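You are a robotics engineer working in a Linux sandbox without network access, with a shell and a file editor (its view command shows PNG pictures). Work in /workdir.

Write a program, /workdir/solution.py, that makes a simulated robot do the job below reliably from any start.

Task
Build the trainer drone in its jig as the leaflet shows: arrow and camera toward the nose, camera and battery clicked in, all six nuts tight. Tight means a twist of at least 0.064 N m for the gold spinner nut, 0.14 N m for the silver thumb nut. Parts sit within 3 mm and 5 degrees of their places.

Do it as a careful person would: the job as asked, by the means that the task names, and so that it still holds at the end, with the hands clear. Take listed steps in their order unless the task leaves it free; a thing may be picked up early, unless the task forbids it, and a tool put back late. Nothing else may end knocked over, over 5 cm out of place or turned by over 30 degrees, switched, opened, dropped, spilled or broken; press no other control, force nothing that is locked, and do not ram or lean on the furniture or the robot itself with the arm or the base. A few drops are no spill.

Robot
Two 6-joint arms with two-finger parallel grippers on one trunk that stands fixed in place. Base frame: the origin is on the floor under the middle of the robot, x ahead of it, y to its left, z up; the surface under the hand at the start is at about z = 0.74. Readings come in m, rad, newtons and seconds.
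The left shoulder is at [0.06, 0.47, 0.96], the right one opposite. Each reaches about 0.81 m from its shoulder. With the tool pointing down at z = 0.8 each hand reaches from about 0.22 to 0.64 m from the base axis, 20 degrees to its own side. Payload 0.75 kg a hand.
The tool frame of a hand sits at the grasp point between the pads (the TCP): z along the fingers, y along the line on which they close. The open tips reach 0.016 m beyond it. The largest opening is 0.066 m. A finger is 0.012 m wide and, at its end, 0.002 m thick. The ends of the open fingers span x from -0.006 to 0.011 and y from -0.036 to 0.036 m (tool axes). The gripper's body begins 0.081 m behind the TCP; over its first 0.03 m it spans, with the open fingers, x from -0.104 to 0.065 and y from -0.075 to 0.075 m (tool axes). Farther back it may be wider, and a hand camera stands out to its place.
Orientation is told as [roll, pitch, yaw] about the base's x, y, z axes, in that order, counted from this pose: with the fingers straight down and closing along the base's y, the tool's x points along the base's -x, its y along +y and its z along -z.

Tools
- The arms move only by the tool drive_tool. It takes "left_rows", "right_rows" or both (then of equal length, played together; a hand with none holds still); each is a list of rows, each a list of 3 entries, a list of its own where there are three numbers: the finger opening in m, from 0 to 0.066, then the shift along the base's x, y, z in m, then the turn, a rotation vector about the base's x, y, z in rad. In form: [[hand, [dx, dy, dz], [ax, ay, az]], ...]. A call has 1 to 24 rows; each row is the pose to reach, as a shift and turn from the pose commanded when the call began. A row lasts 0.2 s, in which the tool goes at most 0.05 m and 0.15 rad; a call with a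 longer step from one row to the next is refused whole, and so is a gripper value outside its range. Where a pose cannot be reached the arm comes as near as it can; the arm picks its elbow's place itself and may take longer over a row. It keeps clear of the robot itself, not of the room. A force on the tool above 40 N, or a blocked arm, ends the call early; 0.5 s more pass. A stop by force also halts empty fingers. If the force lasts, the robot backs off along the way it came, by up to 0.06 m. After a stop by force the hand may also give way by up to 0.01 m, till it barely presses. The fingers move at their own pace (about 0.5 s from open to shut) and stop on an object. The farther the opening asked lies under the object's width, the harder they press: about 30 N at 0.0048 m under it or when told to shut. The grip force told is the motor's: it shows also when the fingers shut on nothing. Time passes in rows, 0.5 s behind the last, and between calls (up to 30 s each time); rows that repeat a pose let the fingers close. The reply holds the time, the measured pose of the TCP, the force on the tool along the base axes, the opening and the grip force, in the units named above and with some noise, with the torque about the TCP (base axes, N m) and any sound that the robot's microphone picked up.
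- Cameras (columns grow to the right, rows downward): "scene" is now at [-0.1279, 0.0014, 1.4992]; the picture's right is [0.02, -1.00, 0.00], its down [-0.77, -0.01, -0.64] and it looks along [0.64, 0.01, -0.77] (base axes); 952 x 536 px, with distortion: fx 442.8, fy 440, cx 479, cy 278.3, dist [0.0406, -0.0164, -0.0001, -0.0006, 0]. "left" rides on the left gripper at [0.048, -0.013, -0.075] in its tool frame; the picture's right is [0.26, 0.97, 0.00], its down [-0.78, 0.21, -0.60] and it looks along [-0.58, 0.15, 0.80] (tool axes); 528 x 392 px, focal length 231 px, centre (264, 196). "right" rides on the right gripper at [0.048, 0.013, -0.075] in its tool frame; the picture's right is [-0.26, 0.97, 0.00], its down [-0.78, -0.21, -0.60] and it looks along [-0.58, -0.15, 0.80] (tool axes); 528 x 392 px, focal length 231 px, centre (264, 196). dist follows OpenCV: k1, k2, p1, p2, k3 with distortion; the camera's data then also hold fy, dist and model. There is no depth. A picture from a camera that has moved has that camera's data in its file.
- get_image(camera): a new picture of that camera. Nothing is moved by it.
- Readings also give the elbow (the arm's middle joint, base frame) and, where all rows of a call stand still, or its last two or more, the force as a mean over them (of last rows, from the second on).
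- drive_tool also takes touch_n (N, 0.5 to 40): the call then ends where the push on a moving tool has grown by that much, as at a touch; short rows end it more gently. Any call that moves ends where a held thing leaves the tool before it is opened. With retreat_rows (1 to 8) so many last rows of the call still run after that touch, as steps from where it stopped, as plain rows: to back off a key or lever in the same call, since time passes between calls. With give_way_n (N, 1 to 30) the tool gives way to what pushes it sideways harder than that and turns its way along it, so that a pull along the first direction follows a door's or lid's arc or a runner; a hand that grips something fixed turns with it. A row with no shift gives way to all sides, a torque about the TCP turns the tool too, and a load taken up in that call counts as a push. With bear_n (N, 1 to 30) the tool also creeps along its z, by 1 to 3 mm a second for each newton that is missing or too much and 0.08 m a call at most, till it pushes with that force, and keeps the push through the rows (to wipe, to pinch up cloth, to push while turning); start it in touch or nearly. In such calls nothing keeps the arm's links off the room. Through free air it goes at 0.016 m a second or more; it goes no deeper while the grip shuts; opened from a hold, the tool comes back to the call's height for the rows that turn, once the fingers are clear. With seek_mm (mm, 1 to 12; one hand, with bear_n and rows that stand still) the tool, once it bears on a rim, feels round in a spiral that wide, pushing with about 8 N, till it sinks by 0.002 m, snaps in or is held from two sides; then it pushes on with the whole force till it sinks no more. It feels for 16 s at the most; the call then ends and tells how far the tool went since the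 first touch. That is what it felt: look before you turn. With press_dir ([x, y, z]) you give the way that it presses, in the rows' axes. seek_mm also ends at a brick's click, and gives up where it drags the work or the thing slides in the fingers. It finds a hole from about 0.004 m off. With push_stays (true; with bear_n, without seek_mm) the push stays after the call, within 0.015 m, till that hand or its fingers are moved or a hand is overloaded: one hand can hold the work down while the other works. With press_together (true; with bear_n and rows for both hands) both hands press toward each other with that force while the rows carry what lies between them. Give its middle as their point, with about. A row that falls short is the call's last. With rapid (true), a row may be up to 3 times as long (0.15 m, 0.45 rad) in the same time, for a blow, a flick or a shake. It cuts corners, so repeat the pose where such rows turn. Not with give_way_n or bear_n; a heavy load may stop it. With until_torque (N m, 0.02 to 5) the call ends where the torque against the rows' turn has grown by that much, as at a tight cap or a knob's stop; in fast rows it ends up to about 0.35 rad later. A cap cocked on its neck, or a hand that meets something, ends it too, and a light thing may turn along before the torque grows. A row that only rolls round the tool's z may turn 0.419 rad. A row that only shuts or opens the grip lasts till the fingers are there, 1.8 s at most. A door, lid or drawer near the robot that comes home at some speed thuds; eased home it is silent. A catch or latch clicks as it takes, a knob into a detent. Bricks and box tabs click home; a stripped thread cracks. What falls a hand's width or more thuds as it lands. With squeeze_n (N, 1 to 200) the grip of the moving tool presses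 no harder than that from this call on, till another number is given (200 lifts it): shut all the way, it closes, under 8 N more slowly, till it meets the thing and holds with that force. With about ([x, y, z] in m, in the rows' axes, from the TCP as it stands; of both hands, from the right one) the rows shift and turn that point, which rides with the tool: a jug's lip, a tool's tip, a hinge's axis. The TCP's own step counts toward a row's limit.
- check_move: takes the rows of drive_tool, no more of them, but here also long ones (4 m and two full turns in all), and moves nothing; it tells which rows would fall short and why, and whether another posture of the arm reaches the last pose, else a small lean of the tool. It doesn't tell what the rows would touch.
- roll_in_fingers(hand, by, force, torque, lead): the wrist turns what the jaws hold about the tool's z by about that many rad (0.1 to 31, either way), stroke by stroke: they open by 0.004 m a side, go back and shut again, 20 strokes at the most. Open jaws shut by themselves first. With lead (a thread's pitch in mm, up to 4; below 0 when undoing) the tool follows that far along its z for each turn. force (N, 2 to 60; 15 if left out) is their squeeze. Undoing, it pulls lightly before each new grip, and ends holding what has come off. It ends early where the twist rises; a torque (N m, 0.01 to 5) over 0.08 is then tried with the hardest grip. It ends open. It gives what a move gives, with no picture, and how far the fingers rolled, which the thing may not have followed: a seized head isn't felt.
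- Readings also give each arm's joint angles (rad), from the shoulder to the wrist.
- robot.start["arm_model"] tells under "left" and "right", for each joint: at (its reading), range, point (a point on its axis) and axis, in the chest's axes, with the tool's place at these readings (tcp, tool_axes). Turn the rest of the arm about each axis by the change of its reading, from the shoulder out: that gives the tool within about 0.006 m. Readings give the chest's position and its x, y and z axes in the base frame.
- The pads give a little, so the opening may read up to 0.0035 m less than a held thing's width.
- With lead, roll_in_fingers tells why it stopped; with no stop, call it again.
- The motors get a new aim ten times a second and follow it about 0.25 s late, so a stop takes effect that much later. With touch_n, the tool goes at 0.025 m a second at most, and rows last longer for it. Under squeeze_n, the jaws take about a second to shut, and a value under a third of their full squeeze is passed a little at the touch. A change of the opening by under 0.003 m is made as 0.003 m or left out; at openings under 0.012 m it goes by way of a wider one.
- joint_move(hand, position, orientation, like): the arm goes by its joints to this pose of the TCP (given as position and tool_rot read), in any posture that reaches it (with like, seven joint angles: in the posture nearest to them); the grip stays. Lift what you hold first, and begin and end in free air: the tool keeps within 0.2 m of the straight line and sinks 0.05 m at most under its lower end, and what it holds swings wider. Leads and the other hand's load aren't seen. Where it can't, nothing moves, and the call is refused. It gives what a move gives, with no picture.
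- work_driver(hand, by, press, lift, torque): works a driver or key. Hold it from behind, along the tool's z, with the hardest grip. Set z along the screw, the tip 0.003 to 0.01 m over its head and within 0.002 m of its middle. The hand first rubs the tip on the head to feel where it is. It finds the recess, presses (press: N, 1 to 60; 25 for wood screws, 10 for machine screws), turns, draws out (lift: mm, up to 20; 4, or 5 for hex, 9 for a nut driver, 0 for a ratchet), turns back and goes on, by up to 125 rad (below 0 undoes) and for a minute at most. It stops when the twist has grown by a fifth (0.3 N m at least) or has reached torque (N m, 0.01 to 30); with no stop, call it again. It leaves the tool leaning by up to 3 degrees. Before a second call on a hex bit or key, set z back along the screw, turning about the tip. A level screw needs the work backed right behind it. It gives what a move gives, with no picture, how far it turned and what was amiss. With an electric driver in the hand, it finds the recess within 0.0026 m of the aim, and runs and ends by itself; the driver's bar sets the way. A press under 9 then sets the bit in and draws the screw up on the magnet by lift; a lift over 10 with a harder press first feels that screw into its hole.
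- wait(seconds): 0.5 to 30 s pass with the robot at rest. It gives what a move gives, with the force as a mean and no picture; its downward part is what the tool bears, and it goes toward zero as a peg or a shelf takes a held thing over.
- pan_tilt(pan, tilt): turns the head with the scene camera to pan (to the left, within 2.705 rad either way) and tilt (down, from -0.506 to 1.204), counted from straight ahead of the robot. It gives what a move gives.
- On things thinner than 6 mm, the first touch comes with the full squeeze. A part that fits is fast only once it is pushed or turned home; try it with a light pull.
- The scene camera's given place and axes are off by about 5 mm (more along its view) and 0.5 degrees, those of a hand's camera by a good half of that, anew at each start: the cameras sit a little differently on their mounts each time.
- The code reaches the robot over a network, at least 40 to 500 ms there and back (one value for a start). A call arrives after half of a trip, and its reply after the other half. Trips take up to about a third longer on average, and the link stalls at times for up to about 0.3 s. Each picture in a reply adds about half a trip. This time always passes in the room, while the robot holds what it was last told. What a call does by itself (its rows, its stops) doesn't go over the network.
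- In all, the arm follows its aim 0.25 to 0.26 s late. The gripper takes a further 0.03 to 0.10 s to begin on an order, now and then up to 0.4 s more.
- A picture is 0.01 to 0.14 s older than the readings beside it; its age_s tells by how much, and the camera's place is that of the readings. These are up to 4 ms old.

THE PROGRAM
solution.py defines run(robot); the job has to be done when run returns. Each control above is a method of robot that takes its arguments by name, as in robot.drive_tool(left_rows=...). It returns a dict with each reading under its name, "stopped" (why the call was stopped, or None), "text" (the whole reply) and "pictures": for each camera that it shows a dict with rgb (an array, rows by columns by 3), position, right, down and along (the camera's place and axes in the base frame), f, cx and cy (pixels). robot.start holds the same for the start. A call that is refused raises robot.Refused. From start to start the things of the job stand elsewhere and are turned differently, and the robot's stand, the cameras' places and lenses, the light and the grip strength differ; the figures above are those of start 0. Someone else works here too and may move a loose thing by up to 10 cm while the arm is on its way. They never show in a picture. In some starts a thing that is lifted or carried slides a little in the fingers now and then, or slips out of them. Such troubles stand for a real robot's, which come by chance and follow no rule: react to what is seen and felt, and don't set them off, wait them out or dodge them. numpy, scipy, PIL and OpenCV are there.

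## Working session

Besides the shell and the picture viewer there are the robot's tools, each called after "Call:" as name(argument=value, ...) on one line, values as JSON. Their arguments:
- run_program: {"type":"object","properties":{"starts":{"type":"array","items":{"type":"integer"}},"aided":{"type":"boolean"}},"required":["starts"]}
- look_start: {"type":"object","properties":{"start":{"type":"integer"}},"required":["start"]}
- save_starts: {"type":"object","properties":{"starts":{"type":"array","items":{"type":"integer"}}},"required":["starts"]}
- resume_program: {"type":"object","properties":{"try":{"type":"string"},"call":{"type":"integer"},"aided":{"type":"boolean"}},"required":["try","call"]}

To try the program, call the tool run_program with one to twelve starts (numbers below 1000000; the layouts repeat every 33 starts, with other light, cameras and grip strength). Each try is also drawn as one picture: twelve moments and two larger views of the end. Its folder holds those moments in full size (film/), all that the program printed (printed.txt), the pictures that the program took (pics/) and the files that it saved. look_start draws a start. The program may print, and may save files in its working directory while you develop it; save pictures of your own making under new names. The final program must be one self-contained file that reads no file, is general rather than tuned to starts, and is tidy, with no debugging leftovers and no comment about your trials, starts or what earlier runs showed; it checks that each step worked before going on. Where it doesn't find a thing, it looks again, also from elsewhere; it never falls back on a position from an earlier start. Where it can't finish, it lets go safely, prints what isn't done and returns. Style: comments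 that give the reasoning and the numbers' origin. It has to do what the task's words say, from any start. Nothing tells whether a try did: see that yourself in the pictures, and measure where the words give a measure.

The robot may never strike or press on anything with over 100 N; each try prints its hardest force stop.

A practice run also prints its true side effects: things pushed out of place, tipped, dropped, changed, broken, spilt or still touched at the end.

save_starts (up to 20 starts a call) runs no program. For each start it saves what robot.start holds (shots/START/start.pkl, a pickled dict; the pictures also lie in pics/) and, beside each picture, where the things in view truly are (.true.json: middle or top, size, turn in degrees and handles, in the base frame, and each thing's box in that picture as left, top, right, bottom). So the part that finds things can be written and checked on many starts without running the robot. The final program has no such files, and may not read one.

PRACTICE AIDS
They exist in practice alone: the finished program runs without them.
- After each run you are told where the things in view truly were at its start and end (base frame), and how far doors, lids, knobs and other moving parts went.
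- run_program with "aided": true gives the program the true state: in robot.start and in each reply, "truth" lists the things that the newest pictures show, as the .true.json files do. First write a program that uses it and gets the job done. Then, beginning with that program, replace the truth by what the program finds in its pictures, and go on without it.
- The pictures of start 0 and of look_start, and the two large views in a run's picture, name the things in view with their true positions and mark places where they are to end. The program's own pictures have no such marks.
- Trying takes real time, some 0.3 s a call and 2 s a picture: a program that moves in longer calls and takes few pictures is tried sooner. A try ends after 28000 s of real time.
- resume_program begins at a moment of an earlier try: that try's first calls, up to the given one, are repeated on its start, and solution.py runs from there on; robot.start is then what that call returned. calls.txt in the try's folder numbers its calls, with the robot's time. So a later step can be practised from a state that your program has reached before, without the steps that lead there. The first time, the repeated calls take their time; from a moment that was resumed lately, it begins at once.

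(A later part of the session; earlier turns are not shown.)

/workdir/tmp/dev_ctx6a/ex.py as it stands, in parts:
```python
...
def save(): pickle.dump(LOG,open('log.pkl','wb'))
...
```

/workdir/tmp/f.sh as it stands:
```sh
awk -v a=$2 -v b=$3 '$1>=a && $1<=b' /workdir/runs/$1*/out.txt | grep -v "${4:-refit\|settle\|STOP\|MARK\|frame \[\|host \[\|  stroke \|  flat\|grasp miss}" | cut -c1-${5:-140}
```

View /workdir/tmp/m.png

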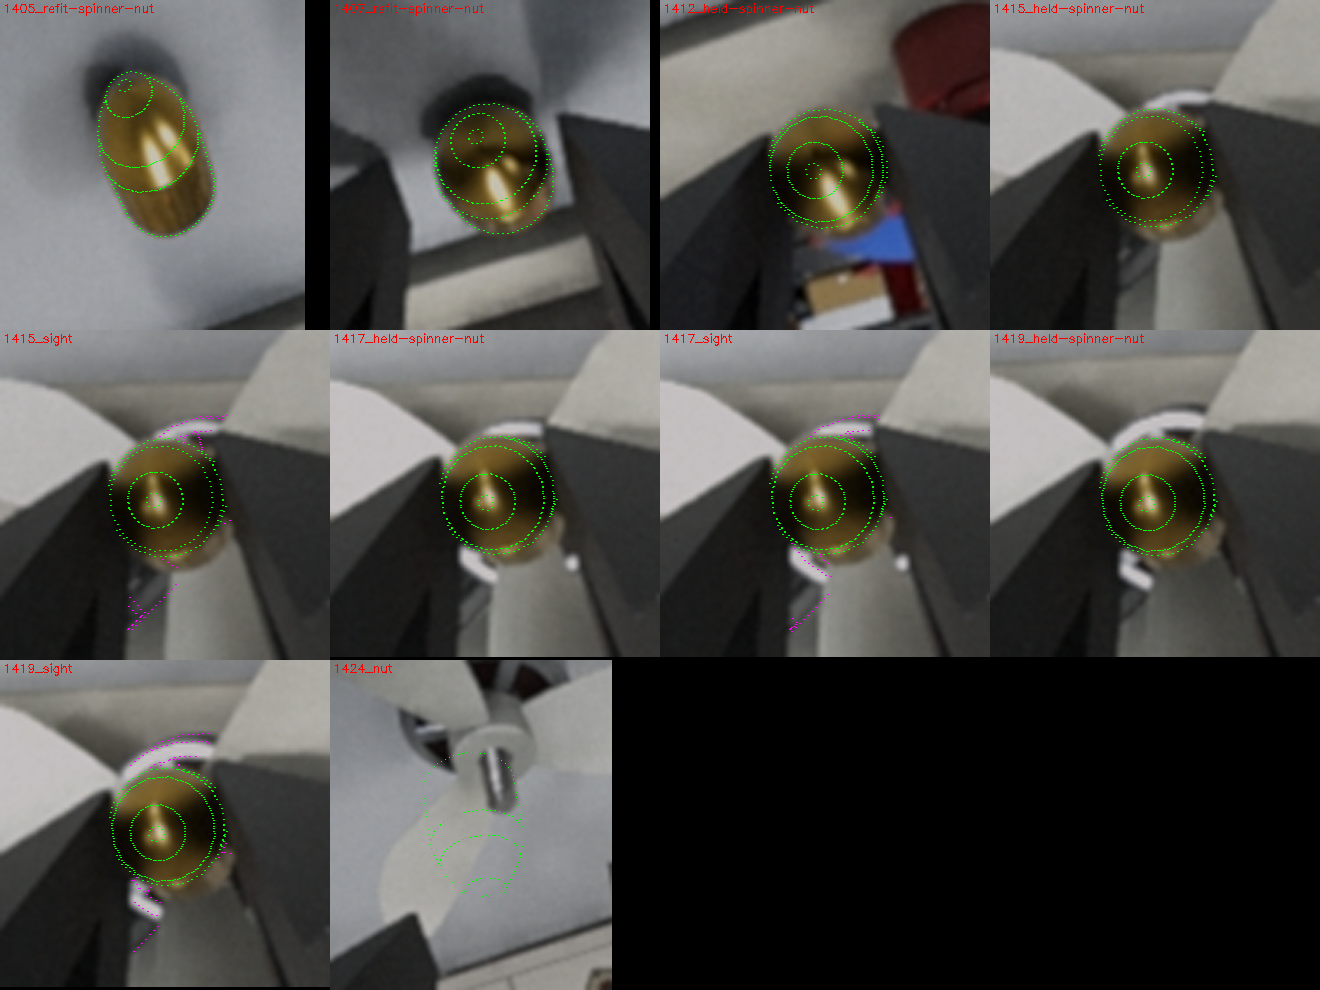

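```bash
cd /workdir; for r in 038_start0 040_start10{2,3,4,6}; do echo == $r; awk '/move spinner/{p=1} /stroke (left|right)/{if(p)print; p=2; next} p==2&&/ nut /{print;p=0} p==1&&/move |closed|in hand|slid|peck|seen|TROUBLE/{print}' runs/$r/out.txt | awk '/in hand/{n++; if(n>1)next} /slid/{if(n>1)next} /move /{n=0} {print}' | cut -c1-130 | sed 's/move spinner nut//; s/hold.*lean/lean/' | awk '/peck/{k++; if(k>3)next} /seen/{if(k>4&&0)next} /(left|right) [0-9].*(True|False)/{k=0} {print}'; done | head -170
```

```text
== 038_start0
 918  left 2.06 False [430.0 130.1 747.0 | 0.0 127.3 127.3] lean 7.26
 924 closed 12.90 of 13.80 [-0.2 -0.5 -0.5 | 0.0 -0.0 0.1]
 926 in hand [-0.2 -0.1 -0.7 | 0.0 0.1 0.3] 0.58 12.90
 926    slid [-0.2 -0.1 -0.8 | 0.0 1.6 0.5] 0.58
 926    slid [-1.6 0.6 4.4 | -3.4 -38.8 3.7] 0.59
 935  left 1.91 True [592.3 36.1 802.2 | -1.6 -0.4 28.1] lean 48.00
 941 closed 12.90 of 13.80 [-0.5 0.6 -0.6 | -0.1 -0.1 0.4]
 943 in hand [-0.1 0.7 -0.5 | -0.0 0.0 0.1] 0.30 12.90
 943    slid [-1.6 0.3 -0.6 | -0.1 10.0 -0.6] 0.40
 943    slid [-0.6 0.4 1.1 | 0.1 6.3 -2.1] 0.54
 950 peck 0 [0. 0.] [ 0.2 -1.7 -0.4]
 951 seen [-0.8 -0.2  0.4]
 953 stroke left 88.00 lean -44.00
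 956 nut 3.72 -> [3.1 -2.6 4.2 | -1.7 -0.2 43.6] 0.65 
1055 nut -0.01 -> [4.2 -2.9 0.1 | 0.0 -0.0 0.2] 0.56 
1073 nut -0.06 -> [2.3 -1.8 -0.4 | -0.0 -0.0 0.1] 0.52 
1087 nut -0.13 -> [2.1 -1.7 -0.2 | -0.0 -0.0 -0.1] 0.57 
1105  left 1.02 False [350.0 -20.0 740.0 | 0.0 0.0 90.0] lean 5.79
1113 closed 12.90 of 13.80 [-0.0 0.3 0.2 | -0.2 0.0 0.1]
1115 in hand [-0.0 -0.1 0.1 | -0.0 0.0 0.0] 0.41 12.90
1115    slid [0.8 -0.1 0.3 | 0.2 -9.0 0.6] 0.51
1115    slid [-4.0 0.3 4.4 | -7.4 43.6 1.7] 0.56
1128  right 1.91 True [588.2 -137.8 802.1 | 1.5 -1.2 74.2] lean 48.03
1134 closed 12.60 of 13.80 [-1.1 0.1 -0.1 | 0.1 -0.0 0.4]
1136 in hand [-0.1 0.0 -0.4 | -0.0 -0.2 -0.0] 0.46 12.30
1136    slid [0.2 -0.2 0.8 | 0.1 10.8 1.2] 0.52
1136    slid [-0.6 -0.3 1.0 | 3.8 0.0 1.6] 0.62
1142 peck 0 [0. 0.] [ 2.7 -0.1  1.3]
1143 seen [2.5 0.1 1. ]
1145 stroke right 128.00 lean -32.00
1148 nut 3.63 -> [-3.5 -1.8 3.6 | 1.5 -1.2 74.7] 0.09 
1165  right 2.15 False [380.0 -220.1 747.0 | 90.0 0.0 0.0] lean 11.74
1170 closed 12.60 of 13.80 [0.4 0.9 -0.2 | -0.3 0.2 0.1]
1172 in hand [-0.6 0.0 -0.6 | 0.0 -0.0 -0.1] 0.54 12.60
1172    slid [-0.6 -0.1 -0.7 | 0.1 1.3 -0.6] 0.54
1172    slid [-2.6 -0.4 4.4 | 2.2 -34.8 -1.5] 0.61
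1182  right 1.87 True [588.2 -137.8 802.1 | 1.5 -1.2 74.2] lean 48.05
1190 closed 12.30 of 13.80 [-0.7 -0.6 -0.3 | -0.1 -0.1 -0.4]
1192 in hand [-1.2 -0.0 -0.6 | -0.0 -0.0 -0.2] 0.52 12.30
1192    slid [-1.3 -0.1 -0.4 | -0.1 -1.3 -0.6] 0.53
1192    slid [-2.0 -0.7 2.0 | 4.4 7.5 5.2] 0.61
1198 peck 0 [0. 0.] [1.1 0.8 3.7]
1199 peck 1 [-0.25 -0.25] [1.9 0.6 2.4]
1200 peck 2 [-0.75  0.25] [-0.   0.5  0.1]
1201 seen [0.7 0.6 1.2]
1203 stroke right 128.00 lean -32.00
1206 nut 3.63 -> [0.3 -0.4 4.1 | 1.5 -1.2 74.7] 0.66 
1280  left 2.68 True [417.6 41.6 802.1 | -0.4 -0.6 -31.6] lean 36.01
1287 closed 12.90 of 13.80 [-0.4 0.8 -0.2 | 0.2 -0.0 0.2]
1289 in hand [-0.7 -0.1 -1.1 | -0.0 -0.2 0.0] 0.56 12.90
1289    slid [-1.0 -0.0 -0.6 | -0.0 -1.9 0.0] 0.59
1289    slid [0.6 0.8 3.1 | -1.9 29.2 -2.3] 0.61
1295 peck 0 [0. 0.] [ 0.1 -0.6  1.3]
1296 seen [-0.2 -0.4  1.2]
1298 stroke left 124.00 lean -4.00
1301 nut 3.58 -> [0.3 0.5 3.7 | -0.3 -0.6 -31.2] 0.56 
1382 nut -1.01 -> [0.8 0.4 -0.9 | 0.0 -0.0 0.0] 0.62 
1443 nut -0.08 -> [4.0 2.6 -0.5 | -0.0 -0.0 0.0] 0.65 
1463 nut -0.05 -> [3.4 2.7 -0.4 | -0.0 -0.0 0.2] 0.65 
1483 nut -0.09 -> [2.9 2.7 -0.3 | -0.0 -0.0 0.3] 0.65 
1503 nut -0.08 -> [2.4 3.1 -0.1 | -0.0 -0.0 0.2] 0.67 
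1519  left 1.93 True [414.0 -133.9 803.6 | -0.7 -0.1 59.2] lean 42.00
1526 closed 12.90 of 13.80 [-0.4 -0.4 0.4 | -0.1 -0.1 -0.1]
1528 in hand [-0.3 -0.0 -1.1 | 0.0 -0.3 0.3] 0.53 12.90
1528    slid [-0.6 0.1 -0.7 | 0.1 -2.9 1.3] 0.57
1528    slid [1.2 0.6 1.1 | -3.8 22.0 -3.5] 0.60
1534 peck 0 [0. 0.] [-0.6 -0.4 -0. ]
1535 seen [-0.2 -0.3 -0.8]
1537 stroke right 128.00 lean 0.00
1541 nut 5.11 -> [0.8 0.1 5.1 | -0.7 -0.2 59.7] 0.38 
== 040_start102
 637 nut 5.37 -> [0.6 1.6 5.3 | -0.0 -0.1 59.8] 0.68 ([0.557, 0.0], 0.811, 97.0, 0)
 808 nut 5.25 -> [1.5 -0.5 5.6 | -0.1 -0.0 74.8] 0.54 ([0.453, 0.0], 0.811, 38.0, 0)
 905 nut 1.52 -> [1.9 1.8 1.5 | 0.1 -0.0 -0.0] 0.67 ([0.557, 0.0], 0.807, -65.0, 0)
 973 nut 0.92 -> [1.4 1.8 1.2 | 0.0 -0.0 -0.0] 0.52 ([0.454, 0.0], 0.806, 111.0, 0)
1175  right 3.84 False [368.6 -4.9 747.0 | 52.4 -90.7 -90.7] lean 13.91
1182 closed 12.20 of 13.80 [1.0 1.8 -1.6 | -0.2 0.3 0.1]
1184 in hand [-1.7 0.2 0.2 | -0.0 -0.0 -0.0] 0.56 12.20
1184    slid [-1.8 0.2 0.0 | -0.0 1.4 0.2] 0.55
1184    slid [-2.2 0.0 1.1 | -0.3 -0.6 -0.2] 0.58
1197 move blue propeller left 1.48 True [418.7 -77.3 791.5 | -0.1 0.0 72.8] lean 28.09
1205 closed 10.60 of 12.60 [-0.0 0.3 1.3 | 0.3 -0.2 0.3]
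1207 in hand [-1.1 -0.9 0.6 | 0.2 -0.2 -3.6] 0.60 10.60
1207    slid [-1.8 -0.6 1.2 | 0.3 1.3 -4.1] 0.68
1207    slid [-0.2 0.0 0.2 | -0.0 0.4 -0.1] 0.69
1215 peck 0 [0. 0.] [ 1.3 -1.5 11.6]
1216 peck 1 [-0.25  0.25] [ 0.6 -1.  10. ]
1217 seen [-0.3  0.5 11.3]
1231  left 2.02 True [593.4 98.0 802.9 | -0.3 0.2 92.4] lean 48.00
1237 closed 12.50 of 13.80 [-2.0 0.0 1.5 | 0.9 -0.0 0.4]
1239 in hand [-1.1 0.1 -0.9 | -0.0 -0.0 -0.2] 0.43 12.50
1239    slid [-1.0 0.1 -0.9 | 0.0 -2.6 0.2] 0.48
1239    slid [0.4 0.6 3.1 | -0.8 14.3 1.1] 0.53
1245 peck 0 [0. 0.] [-0.6  0.4 -0.8]
1246 seen [ 0.2 -1.  -1.8]
1248 stroke left 84.00 lean -36.00
1251 nut 4.40 -> [-2.3 3.2 4.7 | -0.3 0.1 31.9] 0.57 
1382  right 1.97 False [450.0 -160.1 747.0 | 90.0 0.0 0.0] lean 6.30
1389 closed 12.90 of 13.80 [-0.7 1.5 0.1 | -0.0 -0.2 -0.1]
1391 in hand [-0.3 -0.2 0.0 | -0.0 0.2 -0.6] 0.52 12.90
1391    slid [-0.3 -0.2 -0.2 | 0.0 2.6 -0.8] 0.53
1391    slid [-2.1 -0.5 4.2 | 2.6 -32.8 -1.8] 0.54
1402  right 1.86 True [597.1 -79.9 803.0 | 0.1 -0.0 90.4] lean 48.18
1410 closed 12.50 of 13.80 [-1.5 -0.7 -0.6 | 0.4 -0.1 -0.1]
1412 in hand [-0.5 0.1 -0.2 | 0.0 -0.0 0.3] 0.24 12.50
1412    slid [-2.0 0.0 -0.8 | -0.1 2.0 -0.4] 0.44
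1412    slid [-0.6 -0.8 2.8 | 2.2 13.2 -1.8] 0.56
1418 peck 0 [0. 0.] [0.  1.1 0.7]
1419 seen [1.2 0.7 0.4]
1421 stroke right 96.00 lean -36.00
1424 nut 4.48 -> [-1.0 -3.8 4.5 | 0.1 -0.1 105.0] 0.09 
== 040_start103
 558 nut 5.36 -> [0.2 0.2 5.3 | -0.0 0.0 -164.9] 0.69 ([0.557, -0.049], 0.811, 99.0, 0)
 641 nut 5.26 -> [-0.9 0.2 5.8 | 0.0 -0.0 -164.9] 0.66 ([0.453, -0.049], 0.811, -141.0, 0)
 736 nut 1.32 -> [0.0 0.6 1.5 | 0.0 -0.0 -0.0] 0.61 ([0.557, -0.05], 0.807, -130.0, 0)
 760 nut 1.01 -> [0.1 0.4 1.2 | -0.0 0.0 -0.0] 0.61 ([0.557, -0.05], 0.806, -33.0, 0)
 771 nut 0.60 -> [0.1 0.4 1.2 | -0.0 0.0 0.0] 0.59 ([0.558, -0.049], 0.806, -33.0, 0)
 781 nut 0.71 -> [0.3 0.4 1.1 | -0.0 -0.0 -0.0] 0.60 ([0.558, -0.05], 0.806, -45.0, 0)
 795 nut 0.70 -> [0.2 0.4 0.8 | 0.0 0.1 -0.0] 0.64 ([0.557, -0.049], 0.806, -174.0, 0)
 822 nut 0.59 -> [-0.7 0.4 1.0 | 0.0 0.0 0.0] 0.65 ([0.453, -0.049], 0.806, -105.0, 0)
1181  left 2.13 False [380.0 180.1 747.0 | 0.0 127.3 127.3] lean 12.00
1188 closed 12.90 of 13.80 [-0.2 0.2 -0.3 | -0.2 -0.1 0.1]
1190 in hand [1.0 0.0 -0.1 | -0.0 0.1 -0.5] 0.59 12.90
1190    slid [1.2 -0.0 0.2 | 0.1 8.2 -1.3] 0.64
1190    slid [-0.5 0.4 5.8 | -1.2 19.9 0.1] 0.65
1200  left 1.87 True [590.1 37.3 803.5 | -0.1 -0.1 0.6] lean 42.69
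1207 closed 12.90 of 13.80 [0.1 1.7 -1.2 | -0.1 0.0 0.1]
1209 in hand [1.1 0.0 -0.8 | 0.0 -0.3 -0.1] 0.56 12.90
1209    slid [0.8 0.1 -0.2 | 0.0 -3.0 0.1] 0.57
1209    slid [1.5 0.3 0.5 | -1.3 20.0 0.7] 0.62
1215 peck 0 [0. 0.] [ 1.4  0.3 -0.8]
1216 seen [ 2.1  0.2 -0.5]
1217 peck 1 [-0.25  0.  ] [ 1.7 -0.3 -0.6]
1218 seen [ 1.9 -0.1 -0.1]
1219 peck 2 [-0.5  0. ] [ 1.8 -0.1 -0.2]
1220 seen [1.8 0.2 0.2]
1222 stroke left 84.00 lean -44.00
1225 nut 5.02 -> [-1.2 0.5 5.3 | -0.1 -0.1 0.7] 0.65 
1261 nut 5.86 -> [-1.1 -1.4 6.2 | -0.0 0.0 -0.0] 0.25 
1389 nut 0.01 -> [4.8 -5.4 0.4 | -0.0 0.0 0.1] 0.59 
1409  left 2.68 False [338.6 94.9 747.0 | 80.9 -46.7 -46.7] lean 12.18
1417 closed 12.60 of 13.80 [0.7 -0.0 -1.1 | 0.0 0.3 0.1]
1419 in hand [-0.2 -0.1 -0.2 | -0.0 0.2 0.1] 0.60 12.60
1419    slid [-0.3 -0.1 -0.1 | -0.0 -0.2 0.1] 0.61
1419    slid [-0.0 -0.2 -0.7 | -0.5 1.1 -0.1] 0.62
1432  right 2.02 True [592.2 -135.3 803.7 | 0.3 0.1 -178.6] lean 42.06
1438 closed 12.30 of 13.80 [0.3 -0.4 -0.5 | 0.0 0.1 0.2]
1440 in hand [-0.4 0.1 -0.8 | -0.0 -0.2 -0.2] 0.49 12.30
1440    slid [-0.6 -0.0 -0.3 | -0.1 -2.3 -0.6] 0.51
1440    slid [0.1 -0.6 2.1 | 3.2 19.3 0.6] 0.62
1446 peck 0 [0. 0.] [0.6 1.9 2.5]
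1447 peck 1 [ 0.   -0.25] [1.7 1.6 2.4]
1448 peck 2 [-0.5  -0.25] [-0.6  3.2 -1.8]
1449 seen [-0.5  1.4 -1.9]
1451 stroke right 116.00 lean -24.00
1454 nut 5.21 -> [2.5 2.5 5.9 | 0.2 0.1 -178.5] 0.65 
1555  left 1.99 False [380.0 180.1 747.0 | 0.0 127.3 127.3] lean 13.08
1562 closed 12.90 of 13.80 [-0.6 1.3 -0.6 | 0.1 -0.2 -0.2]
1564 in hand [0.6 0.1 0.2 | -0.0 -0.0 -0.4] 0.60 12.90
1564    slid [0.7 0.2 0.6 | 0.1 8.1 -1.5] 0.60
1564    slid [1.3 0.2 0.5 | 0.8 20.7 -3.3] 0.61
1573  left 1.86 True [414.3 36.0 802.7 | 0.0 -0.3 -43.9] lean 42.01
1580 closed 12.60 of 13.80 [0.1 0.4 0.1 | -0.1 0.1 0.1]
1582 in hand [0.0 -0.0 -0.6 | 0.0 -0.1 0.1] 0.53 12.60
1582    slid [0.1 -0.0 -0.7 | 0.0 0.6 0.4] 0.53
1582    slid [-0.7 0.9 3.3 | -4.7 30.4 -3.0] 0.62
1588 peck 0 [0. 0.] [ 0.5 -1.7  0.6]
1589 seen [ 0.8 -1.5 -0.2]
1590 peck 1 [-0.25  0.25] [ 0.6 -1.7 -0.3]
```

```bash
cd /workdir/dev; cat view.py paints.py
```

```text
from shape import *
from paints import *
#--


class View:
    """A picture as from a pinhole camera at pose T, with colours relative to the bare table's."""

    def __init__(self, picture, white, T=None):
        rgb = picture['rgb']
        self.f, self.centre = picture['f'], np.array([picture['cx'], picture['cy']]) - 0.5
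        if 'dist' in picture:
            K = np.array([[self.f, 0, self.centre[0]], [0, picture['fy'], self.centre[1]], [0, 0, 1]])
            pinhole = K.copy()
            pinhole[1, 1] = self.f
            maps = cv2.initUndistortRectifyMap(K, np.array(picture['dist'], float), None, pinhole,
                                               rgb.shape[1::-1], cv2.CV_32FC1)
            rgb = cv2.remap(rgb, *maps, cv2.INTER_CUBIC, borderMode=cv2.BORDER_REPLICATE)
        self.rgb, self.white = rgb, np.float32(white)
        self.size = np.array(rgb.shape[1::-1])
        self.T = camera_pose(picture) if T is None else T
        self.covered = np.zeros(rgb.shape[:2], np.uint8)

    @property
    def eye(self):
        return self.T[:3, 3]

    @property
    def image(self):
        return self.rgb / self.white

    def cropped(self, centre, radius):
        """The part of the picture that shows a ball, or None if there is none."""
        uv = self.pixels(centre + radius * np.array([(x, y, z) for x in (-1, 1) for y in (-1, 1) for z in (-0.4, 0.6)]))
        (u0, v0), (u1, v1) = np.clip([uv.min(0), uv.max(0)], 0, self.size).astype(int)
        if min(u1 - u0, v1 - v0) < 12:
            return None
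        view = copy.copy(self)
        view.rgb, view.covered = self.rgb[v0:v1, u0:u1], self.covered[v0:v1, u0:u1]
        view.centre, view.size = self.centre - (u0, v0), np.array([u1 - u0, v1 - v0])
        return view

    def mask(self, bodies):
        """Marks the pixels that bodies cover."""
        mask = np.zeros(self.rgb.shape[:2], np.uint8)
        for shape, T in bodies:
            for low, high, _, _ in shape.solids:
                corners = apply(T, np.vstack([low, high]))
                if ((corners - self.eye) @ self.T[:3, 2]).min() > 0:
                    uv = np.clip(self.pixels(corners), -9999, 9999)
                    cv2.fillConvexPoly(mask, cv2.convexHull(np.rint(uv).astype(np.int32)), 1)
        return mask

    def pixels(self, points):
        c = (points - self.eye) @ self.T[:3, :3]
        return c[..., :2] / np.maximum(c[..., 2:], 1e-4) * self.f + self.centre

    def rays(self, uv):
        xy = (np.asarray(uv, float) - self.centre) / self.f
        return unit(np.concatenate([xy, np.ones_like(xy[..., :1])], -1)) @ self.T[:3, :3].T

    def at_height(self, uv, z):
        d = self.rays(uv)
        return self.eye + d * (z - self.eye[2]) / np.minimum(d[..., 2:], -1e-3)

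    def shows(self, uv, margin=2):
        inside = np.all((uv >= margin) & (uv <= self.size - 1 - margin), -1)
        u, v = np.moveaxis(np.clip(np.rint(uv), 0, self.size - 1).astype(int), -1, 0)
        return inside & (self.covered[v, u] == 0)

    def colours(self, uv):
        """The colours at a table of image points (rows, columns, 2)."""
        return cv2.remap(self.rgb, uv.astype(np.float32), None, cv2.INTER_LINEAR, borderMode=cv2.BORDER_REPLICATE) / self.white

    def cast(self, bodies, uv):
        """For each pixel: the distance, the body and its solid (-1: none), and the paint seen there."""
        rays = self.rays(uv)
        far = np.full(len(rays), np.inf)
        body, solid, paint = (np.full(len(rays), v) for v in (-1, -1, UNKNOWN))
        for i, (shape, T) in enumerate(bodies):
            to = apply(T, shape.middle) - self.eye
            near = np.flatnonzero(to @ to - (rays @ to) ** 2 < shape.radius ** 2)
            if len(near):
                t, which = shape.cast(apply(inv(T), self.eye), rays[near] @ T[:3, :3])
                hit = t < far[near]
                near, which = near[hit], which[hit]
                far[near], body[near], solid[near], paint[near] = t[hit], i, which, shape.paint[which]
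        return far, body, solid, paint


def camera_pose(picture):
    axes = np.array([picture[k] for k in ('right', 'down', 'along')], float).T
    u, _, vt = np.linalg.svd(axes)
    return pose(u @ vt, picture['position'])


class Outline:
    """Points along the edges of a shape that a view should show, and the image edges found across them."""

    def __init__(self, view, shape, T, others, most):
        eye = apply(inv(T), view.eye)
        front1, front2 = (((eye - shape.a) * n).sum(1) > 0 for n in (shape.n1, shape.n2))
        edge = np.flatnonzero((front1 != front2) | (front1 & shape.sharp))
        a, b = (view.pixels(apply(T, p[edge])) for p in (shape.a, shape.b))
        length = np.minimum(norm(b - a), 600.0) * np.all((np.maximum(a, b) > 0) & (np.minimum(a, b) < view.size), 1)
        ends = np.cumsum(length)
        step = max(1.5, ends[-1] / (3 * most))
        at = np.arange(step / 2, ends[-1], step)
        k = np.searchsorted(ends, at)
        edge, share = edge[k], 1 - (ends[k] - at) / length[k]
        points = shape.a[edge] + (shape.b - shape.a)[edge] * share[:, None]
        across = unit((b - a)[k] @ [[0, -1], [1, 0]])
        uv = view.pixels(apply(T, points))
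        keep = np.flatnonzero(view.shows(uv))
        sides = np.vstack([uv[keep] + s * across[keep] for s in (-0.3, 0.3)])
        _, body, solid, paint = (x.reshape(2, -1) for x in view.cast([(shape, T)] + others, sides))
        own = (body == 0) & (solid == shape.owner[edge[keep]])
        keep, paint = keep[own.any(0)], paint[:, own.any(0)]
        self.view, self.paints, self.step = view, paint, step
        self.edge, self.share = edge[keep], share[keep]
        self.points, self.uv, self.across = points[keep], uv[keep], across[keep]
        # A stripe of paint under 1.5 px wide blurs into its neighbours, and its edges count for little.
        wider = view.cast([(shape, T)] + others, np.vstack([self.uv + s * self.across for s in (-1.5, 1.5)]))[3]
        self.weight = CONTRAST[paint[0], paint[1]] * np.where((wider.reshape(2, -1) == paint).all(0), 1, 0.3)

    def search(self, reach):
        """Keeps, for each point, the few image edges within reach whose two sides suit its paints best."""
        offsets = np.arange(-2 * reach - 4, 2 * reach + 5) / 2
        line = self.uv[:, None] + offsets[:, None] * self.across[:, None]
        along = (self.across @ [[0, -1], [1, 0]])[:, None]
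        profile = sum(self.view.colours(line + s * along) for s in (-1, 0, 1)) / 3
        slope = norm(profile[:, 5:-1] + profile[:, 4:-2] - profile[:, 2:-4] - profile[:, 1:-5]) / 2
        before, here, after = slope[:, :-2], slope[:, 1:-1], slope[:, 2:]
        peak = (here > before) & (here >= after) & self.view.shows(line[:, 4:-4], 1)
        where = offsets[4:-4] + 0.25 * (after - before) / np.maximum(2 * here - before - after, 1e-6)
        behind, ahead = profile[:, 1:-7], profile[:, 7:-1]
        strength = (here / (0.15 + (behind + ahead).mean(2) / 2)) ** 2
        worth = peak * strength / (strength + 0.15 ** 2)
        worth *= suits(behind, self.paints[0][:, None]) * suits(ahead, self.paints[1][:, None])
        best = np.argsort(-worth, 1)[:, :4]
        self.worth, self.found = np.take_along_axis(worth, best, 1), np.take_along_axis(where, best, 1)
        self.found[self.worth == 0] = 0

    def pull(self, points, spread):
        """The mean gap from each projected point to the image edges near it, and the trust in it (0 to 1)."""
        gaps = self.found - ((self.view.pixels(points) - self.uv) * self.across).sum(1)[:, None]
        w = self.worth * np.exp(-0.5 * (gaps / spread) ** 2)
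        total = w.sum(1)
        return (w * gaps).sum(1) / (total + 1e-9), total / (total + 0.15)

    def jacobian(self, points, centre):
        """How far the points move across their edges (px) for a shift and a turn about a centre."""
        c = (points - self.view.eye) @ self.view.T[:3, :3]
        g = np.column_stack([self.across, -(self.across * c[:, :2]).sum(1) / c[:, 2]]) * self.view.f / c[:, 2:]
        g = g @ self.view.T[:3, :3].T
        return np.hstack([g, np.cross(points - centre, g)])


def fit(views, shape, T, others, sd, reaches=(6, 3, 2), most=300, prior=None, pivot=None):
    """Moves a shape from pose T onto the image edges.

    sd (shifts, then turns about the pivot, in the world's axes) is how far it may lie from the prior pose.
    Returns the pose, the share of its outline that was found, and that outline's length in px.
    """
    prior, pivot = T if prior is None else prior, shape.middle if pivot is None else pivot
    stiffness = np.diag(1 / np.square(sd))
    match = length = 0.0
    for reach in reaches:
        outlines = [o for o in (Outline(v, shape, T, others, most) for v in views) if len(o.uv) > 5]
        if not outlines:
            return T, 0.0, 0.0
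        for o in outlines:
            o.search(reach)
        for spread in np.geomspace(0.6 * reach, max(0.6, 0.2 * reach), 5):
            centre = apply(T, pivot)
            away = np.r_[centre - apply(prior, pivot), turn_of(T[:3, :3] @ prior[:3, :3].T)]
            H, g, match, length = stiffness.copy(), -stiffness @ away, 0.0, 0.0
            for o in outlines:
                points = apply(T, o.points)
                gap, trust = o.pull(points, spread)
                J = o.jacobian(points, centre)
                # Neighbouring points share their errors: some 6 px of edge count as one measurement.
                w = trust * o.weight * min(1.0, o.step / 6) / (0.7 * spread) ** 2
                H += J.T @ (J * w[:, None])
                g += J.T @ (gap * w)
                match += trust @ o.weight * o.step
                length += o.weight.sum() * o.step
            d = np.linalg.solve(H, g)
            T = shifted(turned(T, rot(d[3:]), centre), d[:3])
    return T, match / max(length, 1e-6), length
from geo import *
#--
# Each paint: its colour where the bare table is (1, 1, 1), and the range of brightness that shade and gloss give it.
PAINTS = []


def paint(r, g, b, darkest, brightest):
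    PAINTS.append((r, g, b, darkest, brightest))
    return len(PAINTS) - 1


UNKNOWN = paint(1.00, 1.00, 1.00, 0.00, 9.00)
BEIGE = paint(1.12, 1.07, 0.97, 0.45, 1.35)
GREY = paint(1.06, 1.04, 1.02, 0.45, 1.35)
ORANGE = paint(1.25, 0.55, 0.28, 0.35, 0.95)
RED = paint(1.08, 0.26, 0.28, 0.14, 0.80)
CRIMSON = paint(0.75, 0.22, 0.22, 0.05, 0.90)
COPPER = paint(0.30, 0.22, 0.22, 0.03, 0.45)
SLATE = paint(0.40, 0.40, 0.42, 0.20, 0.70)
CARBON = paint(0.42, 0.41, 0.41, 0.15, 0.62)
CLAMP = paint(0.62, 0.61, 0.61, 0.25, 1.00)
STEEL = paint(1.00, 0.98, 0.95, 0.10, 1.70)
BLACK = paint(0.15, 0.15, 0.15, 0.00, 0.35)
YELLOW = paint(1.05, 0.72, 0.16, 0.30, 1.00)
GOLD = paint(0.85, 0.58, 0.15, 0.20, 1.20)
WOOD = paint(0.75, 0.55, 0.26, 0.12, 0.70)
TEAL = paint(0.22, 0.50, 0.52, 0.15, 0.65)
GREEN = paint(0.18, 0.32, 0.24, 0.10, 0.60)
BLUE = paint(0.28, 0.48, 1.10, 0.30, 0.85)
WHITE = paint(1.35, 1.33, 1.26, 0.90, 1.70)
PAPER = paint(1.20, 1.17, 1.13, 0.85, 1.50)
CREAM = paint(1.20, 1.15, 0.98, 0.70, 1.50)
SILVER = paint(0.95, 0.95, 0.98, 0.40, 1.60)
FINGER = paint(0.25, 0.25, 0.25, 0.00, 0.45)
PAINTS = np.array(PAINTS)


def tone(colour):
    """Brightness, and two colour differences that hardly change with it."""
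    r, g, b = colour[..., 0], colour[..., 1], colour[..., 2]
    light = (r + g + b) / 3
    return light, (r - b) / (light + 0.1), (g - (r + b) / 2) / (light + 0.1)


LIGHT, WARM, LEAF = tone(PAINTS[:, :3])
SCATTER = 0.08 + 0.3 * np.hypot(WARM, LEAF)
SCATTER[UNKNOWN] = 99.0
# An edge between two faces of one paint is faint; on the curved parts it is only a seam of the model.
CONTRAST = 1 - 0.7 * np.eye(len(PAINTS))
CONTRAST[(BLUE, WHITE, GOLD, FINGER), (BLUE, WHITE, GOLD, FINGER)] = 0


def likeness(colour, paints):
    """From 1 where a colour could be that paint to 0 where it could not."""
    light, warm, leaf = tone(colour)
    beyond = np.maximum(0, np.maximum(PAINTS[paints, 3] - light, light - PAINTS[paints, 4]))
    return np.exp(-0.5 * (((warm - WARM[paints]) ** 2 + (leaf - LEAF[paints]) ** 2) / SCATTER[paints] ** 2
                          + (beyond / 0.12) ** 2))


def suits(colour, paints):
    return 0.2 + 0.8 * likeness(colour, paints)
```

```bash
cd /workdir; bash tmp/f.sh 040_start103 1222 1300 "refit\|settle\|MARK\|frame \[\|host \[" 120 | head -50; grep -h "stroke \(left\|right\)" runs/040*/out.txt | awk '{print $3,$4,$6}' | sort | uniq -c | sort -k3,3n | tr '\n' ';'
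```

```text
1222 stroke left 84.00 lean -44.00
1225 nut 5.02 -> [-1.2 0.5 5.3 | -0.1 -0.1 0.7] 0.65 
1229 nut 5.31 -> [-1.4 0.3 5.9 | -0.0 -0.0 -0.0] 0.63 
1230   stroke 10 [-0.1  0.9 -0.1] [ 0.5  0.7 -1.3] 12.90 8.90 tz -0.10
1232   stroke 10 [-1.4 -0.9 -0.6] [ 1.   1.8 -3. ] 12.60 8.50 tz 0.10
1234   stroke 10 [-0.4 -0.1 -0.7] [ 2.   1.4 -1.4] 12.60 9.00 tz -0.08
1236   stroke 10 [-1.5 -1.  -1. ] [ 1.9  2.7 -1.6] 12.30 9.70 tz 0.10
1238   stroke 10 [-0.5 -0.5  0.1] [ 2.5  1.6 -1.4] 12.60 9.00 tz 0.14
1240   stroke 10 [-0.3 -0.2  0.1] [ 2.5  2.7 -0.5] 12.30 10.00 tz -0.13
1242   stroke 10 [ 0.4 -0.6  0.1] [ 2.5  2.  -1.2] 12.60 8.20 tz 0.07
1244   stroke 10 [-1.  -0.5  0.9] [3.3 2.5 0. ] 12.30 8.50 tz -0.07
1246 STOP drive_tool stopped in row 20 (left hand): the held thing left the tool; the commanded pose is now the measured
1246 TROUBLE the left hand was stopped: stopped in row 20 (left hand): the held thing left the tool; the commanded pose 
1256 frame raised 1.15 [-0.4 0.4 0.7 | 0.2 -0.3 0.2] 0.58
1256 stroke left 84.00 lean -44.00
1261 nut 5.86 -> [-1.1 -1.4 6.2 | -0.0 0.0 -0.0] 0.25 
1265 nut 6.23 -> [0.5 -4.4 4.2 | 0.0 -0.0 -0.0] 0.39 
1265   again [-2.444  5.032 -3.088]
1268   stroke 10 [-0.4 -0.3  0.2] [ 3.4  4.4 -1.6] 12.60 9.10 tz -0.03
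1270   stroke 10 [-0.1  1.  -1.5] [ 3.4  4.8 -2.8] 12.30 10.50 tz -0.12
1272   stroke 10 [-1.6 -0.4 -0.4] [ 3.5  4.1 -2.5] 12.60 10.80 tz 0.13
1274   stroke 10 [-0.7 -0.5 -0.9] [ 3.5  4.9 -2.2] 12.30 11.40 tz -0.07
1276   stroke 10 [ 0.4  0.5 -0.5] [ 3.   5.4 -2.6] 12.30 10.70 tz -0.11
1278   stroke 10 [ 0.3  0.1 -0.9] [ 3.4  4.3 -3.1] 12.60 8.70 tz 0.16
1280   stroke 10 [ 0.3  0.  -0.7] [ 3.6  4.1 -2.5] 12.60 9.00 tz -0.12
1282   stroke 10 [ 0.2  1.  -1.9] [ 3.3  4.8 -2.5] 12.60 10.60 tz -0.13
1284   stroke 10 [ 0.9 -0.5  0.1] [ 2.9  5.1 -1.7] 12.60 9.60 tz -0.05
1288 nut 2.48 -> [4.4 -3.7 1.6 | -0.0 0.0 0.0] 0.69 
1288   again [-4.019 -0.912  0.121]
1291   stroke 10 [-0.  -0.1  0.4] [-0.4  0.8 -0.8] 13.30 8.10 tz -0.00
1293   stroke 10 [-0.5  1.   0. ] [ 0.1  0.9 -1.5] 12.90 8.20 tz -0.09
1297 nut 1.26 -> [4.3 -3.9 1.1 | -0.0 0.1 -0.0] 0.67 
1298   stroke 17 [-1.4 -0.1  0. ] [ 0.8  0.6 -0.6] 12.60 14.70 tz 0.06
1300   stroke 17 [ 1.4 -0.1  1.2] [0.4 0.3 0.1] 12.60 15.20 tz 0.16
      3 right 60.00 -48.00;      2 right 76.00 0.00;      1 right 80.00 -32.00;      1 left 84.00 -36.00;      3 left 84.00 -44.00;      3 left 88.00 -44.00;      1 left 96.00 -32.00;      1 right 96.00 -36.00;      1 right 100.00 0.00;      2 right 100.00 28.00;      1 right 112.00 -40.00;      2 left 112.00 -36.00;      6 right 112.00 -36.00;      1 right 116.00 -24.00;      4 right 120.00 -40.00;      1 right 128.00 -32.00;      2 left 128.00 -28.00;      2 left 128.00 0.00;      2 right 128.00 -12.00;      3 right 128.00 -4.00;      3 right 128.00 0.00;      4 left 128.00 -4.00;      9 left 128.00 -32.00;     10 right 128.00 -36.00;
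```

```bash
cd /workdir; cat tmp/t41.py; for r in 101 102 103 104 105 106 107 108; do echo $r $(grep -h " nut .* -> " runs/040_start$r/out.txt | sed 's/.*nut \([-0-9.]*\) -> \[\([^|]*\)|.*\] \([0-9.]*\) .*/\2/' | awk '{printf "%s ", $3}'); done
```

```text
import sys,glob,re;sys.path.insert(0,'/workdir/dev')
from build import *
import dlog
class R: pass
b=dlog.restore('/workdir/runs/040_start104/marks/767.pkl',R())
def best(hands, room, width, seat, low, margin, clear, spare, longest):
    best = -np.inf, None, None, 0
    for hand in hands:
        headings = bearing(hand, seat[:3, 3]) - HEADING_STEP * np.arange(-67, 68)
        turns = np.array([pose(rot_z(heading), seat[:3, 3]) for heading in headings])
        for lean in np.radians(np.arange(-44, 61, 4)):
            R, drop = tool_turn(0, lean), 3 * math.cos(lean) + 5 * abs(math.sin(lean))
            tools = turns @ pose(R, (low + drop) * MM * UP - R @ PAD)
            q, cost = hand.joints_for(tools), strain(hand, tools)
            ok = cost < 0.8
            for opening in (width, width + spare * MM):
                ok[ok] = room.headroom(hand_at(tools[ok], opening), margin) > clear*MM
            steps, run = abs(np.diff(q, axis=0)), 0
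            for i in range(1, len(tools)):
                run = min(run + 1, longest) if ok[i] and ok[i - 1] and steps[i - 1].max() < 0.25 else 0
                worth = math.log(run) - 0.3 * cost[i - run:i + 1].max() - 15 * steps[i - run:i, 1].mean() if run else -np.inf
                if worth > best[0]: best = worth, hand.side[0], round(math.degrees(lean)), run * 4
    return '%s%+03d/%3d'%best[1:] if best[1] else '   --   '
for x in(.455,.505,.555):
  for y in(0,-.15):
    jig=pose(None,(x,y,TABLE));S=seats_in(jig);room=Room([(JIG.shape,jig)]+[(k.shape,T) for k,T in S[:9]])
    for st in(9,10):
        print(x,y,st,[best(b.hands,room,19.6*MM,S[st][1],*a) for a in((9.3,2,1.5,8,32),(3.5,2,1,6,16),(3.5,2,1,8,16),(5,2,1,6,16),(5,2,1,8,16),(6.5,2,1,8,16),(5,1,1,6,16))])
101 6.0 5.5 3.9 2.1 1.1 5.9 5.3 3.6 2.0 0.9 0.6 1.5 0.8 0.3 0.9 0.5 0.7 0.8 0.4 0.7 0.5 0.2 0.4 0.3 0.2 0.2 0.4 0.8 0.6 1.0 0.5 0.8 1.2 0.6 0.7 1.1 0.5 0.6 0.7 0.9
102 5.3 5.1 3.5 1.5 thumb 5.6 6.1 4.2 2.2 1.5 0.9 0.9 1.0 0.9 1.5 1.4 0.3 0.4 0.2 0.3 1.2 0.9 1.0 0.9 1.0 4.7 5.7 3.9 2.3 1.8 1.3 1.0 0.9 0.7 4.5 spinner
103 5.3 5.1 3.3 1.9 1.3 5.8 5.5 3.6 2.0 1.0 0.5 0.2 0.3 0.6 1.5 1.0 1.2 0.6 1.2 0.7 1.1 0.7 0.8 0.5 0.6 1.0 0.5 0.4 -0.1 0.6 0.5 0.7 5.3 5.9 6.2 4.2 1.6 1.1 0.9 0.4 0.0 -0.0 -0.1 0.1 0.4 1.2 5.9 5.6 4.0 2.2 1.2 0.7 0.7 0.5 4.1 1.4
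104 5.6 5.6 4.0 2.3 1.5 6.0 5.9 4.5 2.8 1.8 1.5 1.6 1.2 1.4 1.6 2.0 2.1 1.6 1.4 0.9 1.1 1.1 1.2 2.1 0.8 0.3 1.2 1.2 1.2 5.5 5.9 4.2 2.1 1.4 0.9 0.9 0.1 0.5 5.4 5.9 4.5 2.6 0.8 0.9 1.0 0.8 5.2 5.7 4.1 2.3 1.3 1.1 0.8 1.1 4.0 4.9 3.8 0.7 -0.8 -0.8 -1.4 -1.5 0.3 1.0
105 6.0 5.4 5.5 5.1 3.8 4.0 3.1 1.6 6.0 5.4 3.4 1.7 1.4 0.5 1.0 0.5 1.1 0.5 0.4 1.1 0.5
106 5.8 5.5 3.7 1.8 1.5 6.0 4.9 2.9 1.8 1.5 0.6 0.3 1.9 1.4 0.9 0.6 0.6 0.8 0.8 0.3 0.5 0.6 0.5 4.6 5.1 3.5 1.6 1.6 0.8 0.1 0.2 -0.0 5.2 5.5 4.0 2.3 1.5 1.1 4.4 4.6 3.0 1.5 0.6 -0.6 -0.3 4.8 5.3 3.6 2.0 0.8 0.1 0.1
107 5.3 5.1 3.4 1.6 5.3 4.9 3.1 1.5 0.4 0.0 0.0 0.2 -0.4 -0.1 -0.4 -0.3 -0.4 -0.1 -0.2 0.0 -0.2 -0.1 -0.4 0.0 -0.3
108 5.2 5.5 3.8 2.2 1.6 5.0 5.6 5.9 thumb
```

```bash
cd /workdir; grep -H "true up\|  draw\|PLACED spinner" runs/040*/out.txt | sed 's/runs.040_start//; s/.out.txt//' | cut -c1-120; for r in 102 103 104 106; do tail -1 runs/040_start$r/truth.txt >/dev/null; grep -o "^[0-9]* \|[a-z_ ]*arm[^;]*" runs/040_start$r/truth.txt | awk '/^[0-9]+ $/{c=$1;next} {print c, $0}' | awk '{k=$0; sub(/^[0-9]+ +/,"",k); if(!(k in s)){s[k]=1; if($1>480)print}}' | head -0; done; sed -n '$p' runs/040_start102/truth.txt | cut -c1-900
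```

```text
102:1373 PLACED spinner nut [1.0 -1.8 0.0 | 0.0 0.0 -0.0] 0.21 free [-0.1 -1.4 1.5 | -0.4 3.1 -0.4] 0.23
102:1373 true up -2.02 
103:1387 PLACED spinner nut [5.1 -4.1 0.0 | -0.0 0.0 0.1] 0.55 free [5.1 -4.5 0.3 | -2.1 0.5 -0.1] 0.57
103:1387 true up -6.52 
103:1395   draw 8.00 [-4.234  3.603 -0.037]
103:1396   draw 11.00 [-6.166  5.326 -0.072]
103:1403 PLACED spinner nut [0.0 -0.9 -0.0 | -0.0 -0.0 -0.3] 0.38 free [-0.2 -0.4 1.1 | -3.6 -2.0 -0.7] 0.43
103:1403 true up -0.63 
103:1547 PLACED spinner nut [-1.0 -1.4 0.1 | -0.0 0.0 0.6] 0.51 free [-1.2 -1.4 0.5 | 0.4 1.2 1.6] 0.53
103:1547 true up -1.67 
104:1167 PLACED spinner nut [3.4 -2.3 0.0 | -0.0 0.0 0.4] 0.32 free [2.8 -2.7 2.4 | -0.6 1.0 0.7] 0.35
104:1167 true up -4.03 
104:1175   draw 8.00 [-3.757  3.171  0.207]
104:1176   draw 11.00 [-5.167  4.717  0.331]
104:1183 PLACED spinner nut [0.3 1.3 0.0 | -0.0 0.0 0.0] 0.29 free [0.3 1.4 0.5 | -0.1 -0.9 0.0] 0.31
104:1183 true up 0.73 
104:1322 PLACED spinner nut [0.4 0.5 0.2 | -0.0 -0.0 -0.1] 0.44 free [0.3 0.2 1.7 | 0.8 -1.5 -0.2] 0.60
104:1322 true up 0.67 
104:1444 PLACED spinner nut [-0.7 0.4 -0.0 | -0.0 0.0 -0.1] 0.47 free [-0.8 0.4 -0.6 | -0.3 2.1 0.7] 0.48
104:1444 true up 0.22 
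104:1593 PLACED spinner nut [-3.7 3.5 0.0 | -0.0 -0.0 0.1] 0.27 free [-4.1 3.9 -1.5 | -1.2 -0.6 0.6] 0.31
104:1593 true up -5.12 
104:1601   draw 8.00 [ 1.152 -0.122 -0.05 ]
104:1602   draw 11.00 [ 1.33  -0.222 -0.063]
104:1603   draw 14.00 [ 1.608 -0.628 -0.08 ]
104:1604   draw 17.00 [ 1.894 -0.941 -0.197]
104:1605   draw 20.00 [ 2.274 -1.356 -0.318]
104:1606   draw 23.00 [ 2.869 -1.865 -0.426]
104:1607   draw 26.00 [ 3.742 -2.47  -0.644]
104:1608   draw 29.00 [ 4.899 -3.258 -1.556]
104:1615 PLACED spinner nut [-2.2 1.6 -0.0 | -0.0 0.0 -0.1] 0.23 free [-1.8 1.3 -1.5 | -1.1 1.1 -0.8] 0.27
104:1615 true up -2.63 
106:1131 PLACED spinner nut [1.2 -0.6 0.0 | -0.0 -0.0 0.0] 0.48 free [1.3 -0.7 0.1 | -0.4 -1.1 -0.5] 0.50
106:1131 true up -1.27 
106:1263 PLACED spinner nut [0.0 0.6 0.0 | -0.0 0.0 0.0] 0.40 free [0.2 0.7 -0.0 | 0.3 0.0 -0.2] 0.40
106:1263 true up 0.41 
106:1490 PLACED spinner nut [-0.9 0.0 0.1 | 0.0 -0.0 0.0] 0.45 free [-0.8 0.0 0.8 | 1.1 -2.2 0.1] 0.50
106:1490 true up 0.65 
106:1599 PLACED spinner nut [0.2 -0.5 -0.0 | 0.0 -0.0 -0.1] 0.26 free [0.5 -0.5 -0.5 | 0.1 -2.5 -0.3] 0.28
106:1599 true up 0.45 
1520 bottom plate [0.493, 0.0, 0.791] z[0.764, 0.818] y-90.0 t0; red motor arm [0.452, 0.053, 0.787] z[0.767, 0.808] y135.0 t0; red motor arm [0.45, -0.05, 0.787] z[0.767, 0.808] y-138.0 t0; grey motor arm [0.559, 0.052, 0.787] z[0.767, 0.808] y42.0 t0; grey motor arm [0.557, -0.052, 0.788] z[0.767, 0.808] y-45.0 t0; clamp plate [0.504, 0.001, 0.787] z[0.772, 0.803] y-90.0 t0; autopilot board [0.504, 0.001, 0.783] z[0.775, 0.792] y-90.0 t0; battery plate [0.505, 0.0, 0.808] z[0.803, 0.813] y-90.0 t0; white propeller [0.578, -0.089, 0.796] z[0.792, 0.799] y-166.0 t0; blue propeller [0.418, -0.069, 0.796] z[0.792, 0.799] y70.0 t0; white propeller [0.432, 0.087, 0.796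] z[0.792, 0.799] y0.0 t0; blue propeller [0.608, 0.077, 0.796] z[0.792, 0.799] y-38.0 t0; yellow camera [0.426, 0.0, 0.781] z[0.767, 0.794] y-90.0 t0; silver thumb nut [0.453, 0.0, 0.812] z[0.806, 0.819] y109.0 t0; silver thum
```

```bash
cd /workdir; python tmp/nv.py 040_start102 4 300 1373-1373 1251-1251 >/dev/null; cp tmp/m.png tmp/m1.png; python tmp/nv.py 040_start104 4 300 1593-1593 1167-1167 >/dev/null; cp tmp/m.png tmp/m2.png; python tmp/nv.py 040_start103 4 300 1261-1265 > /dev/null; python - <<E
from PIL import Image
I=[Image.open('/workdir/tmp/'+f) for f in('m1.png','m2.png','m.png')]
o=Image.new('RGB',(max(i.width for i in I),sum(i.height for i in I)));y=0
for i in I:o.paste(i,(0,y));y+=i.height
o.save('/workdir/tmp/m.png')
E
```

```text
(no output)
```

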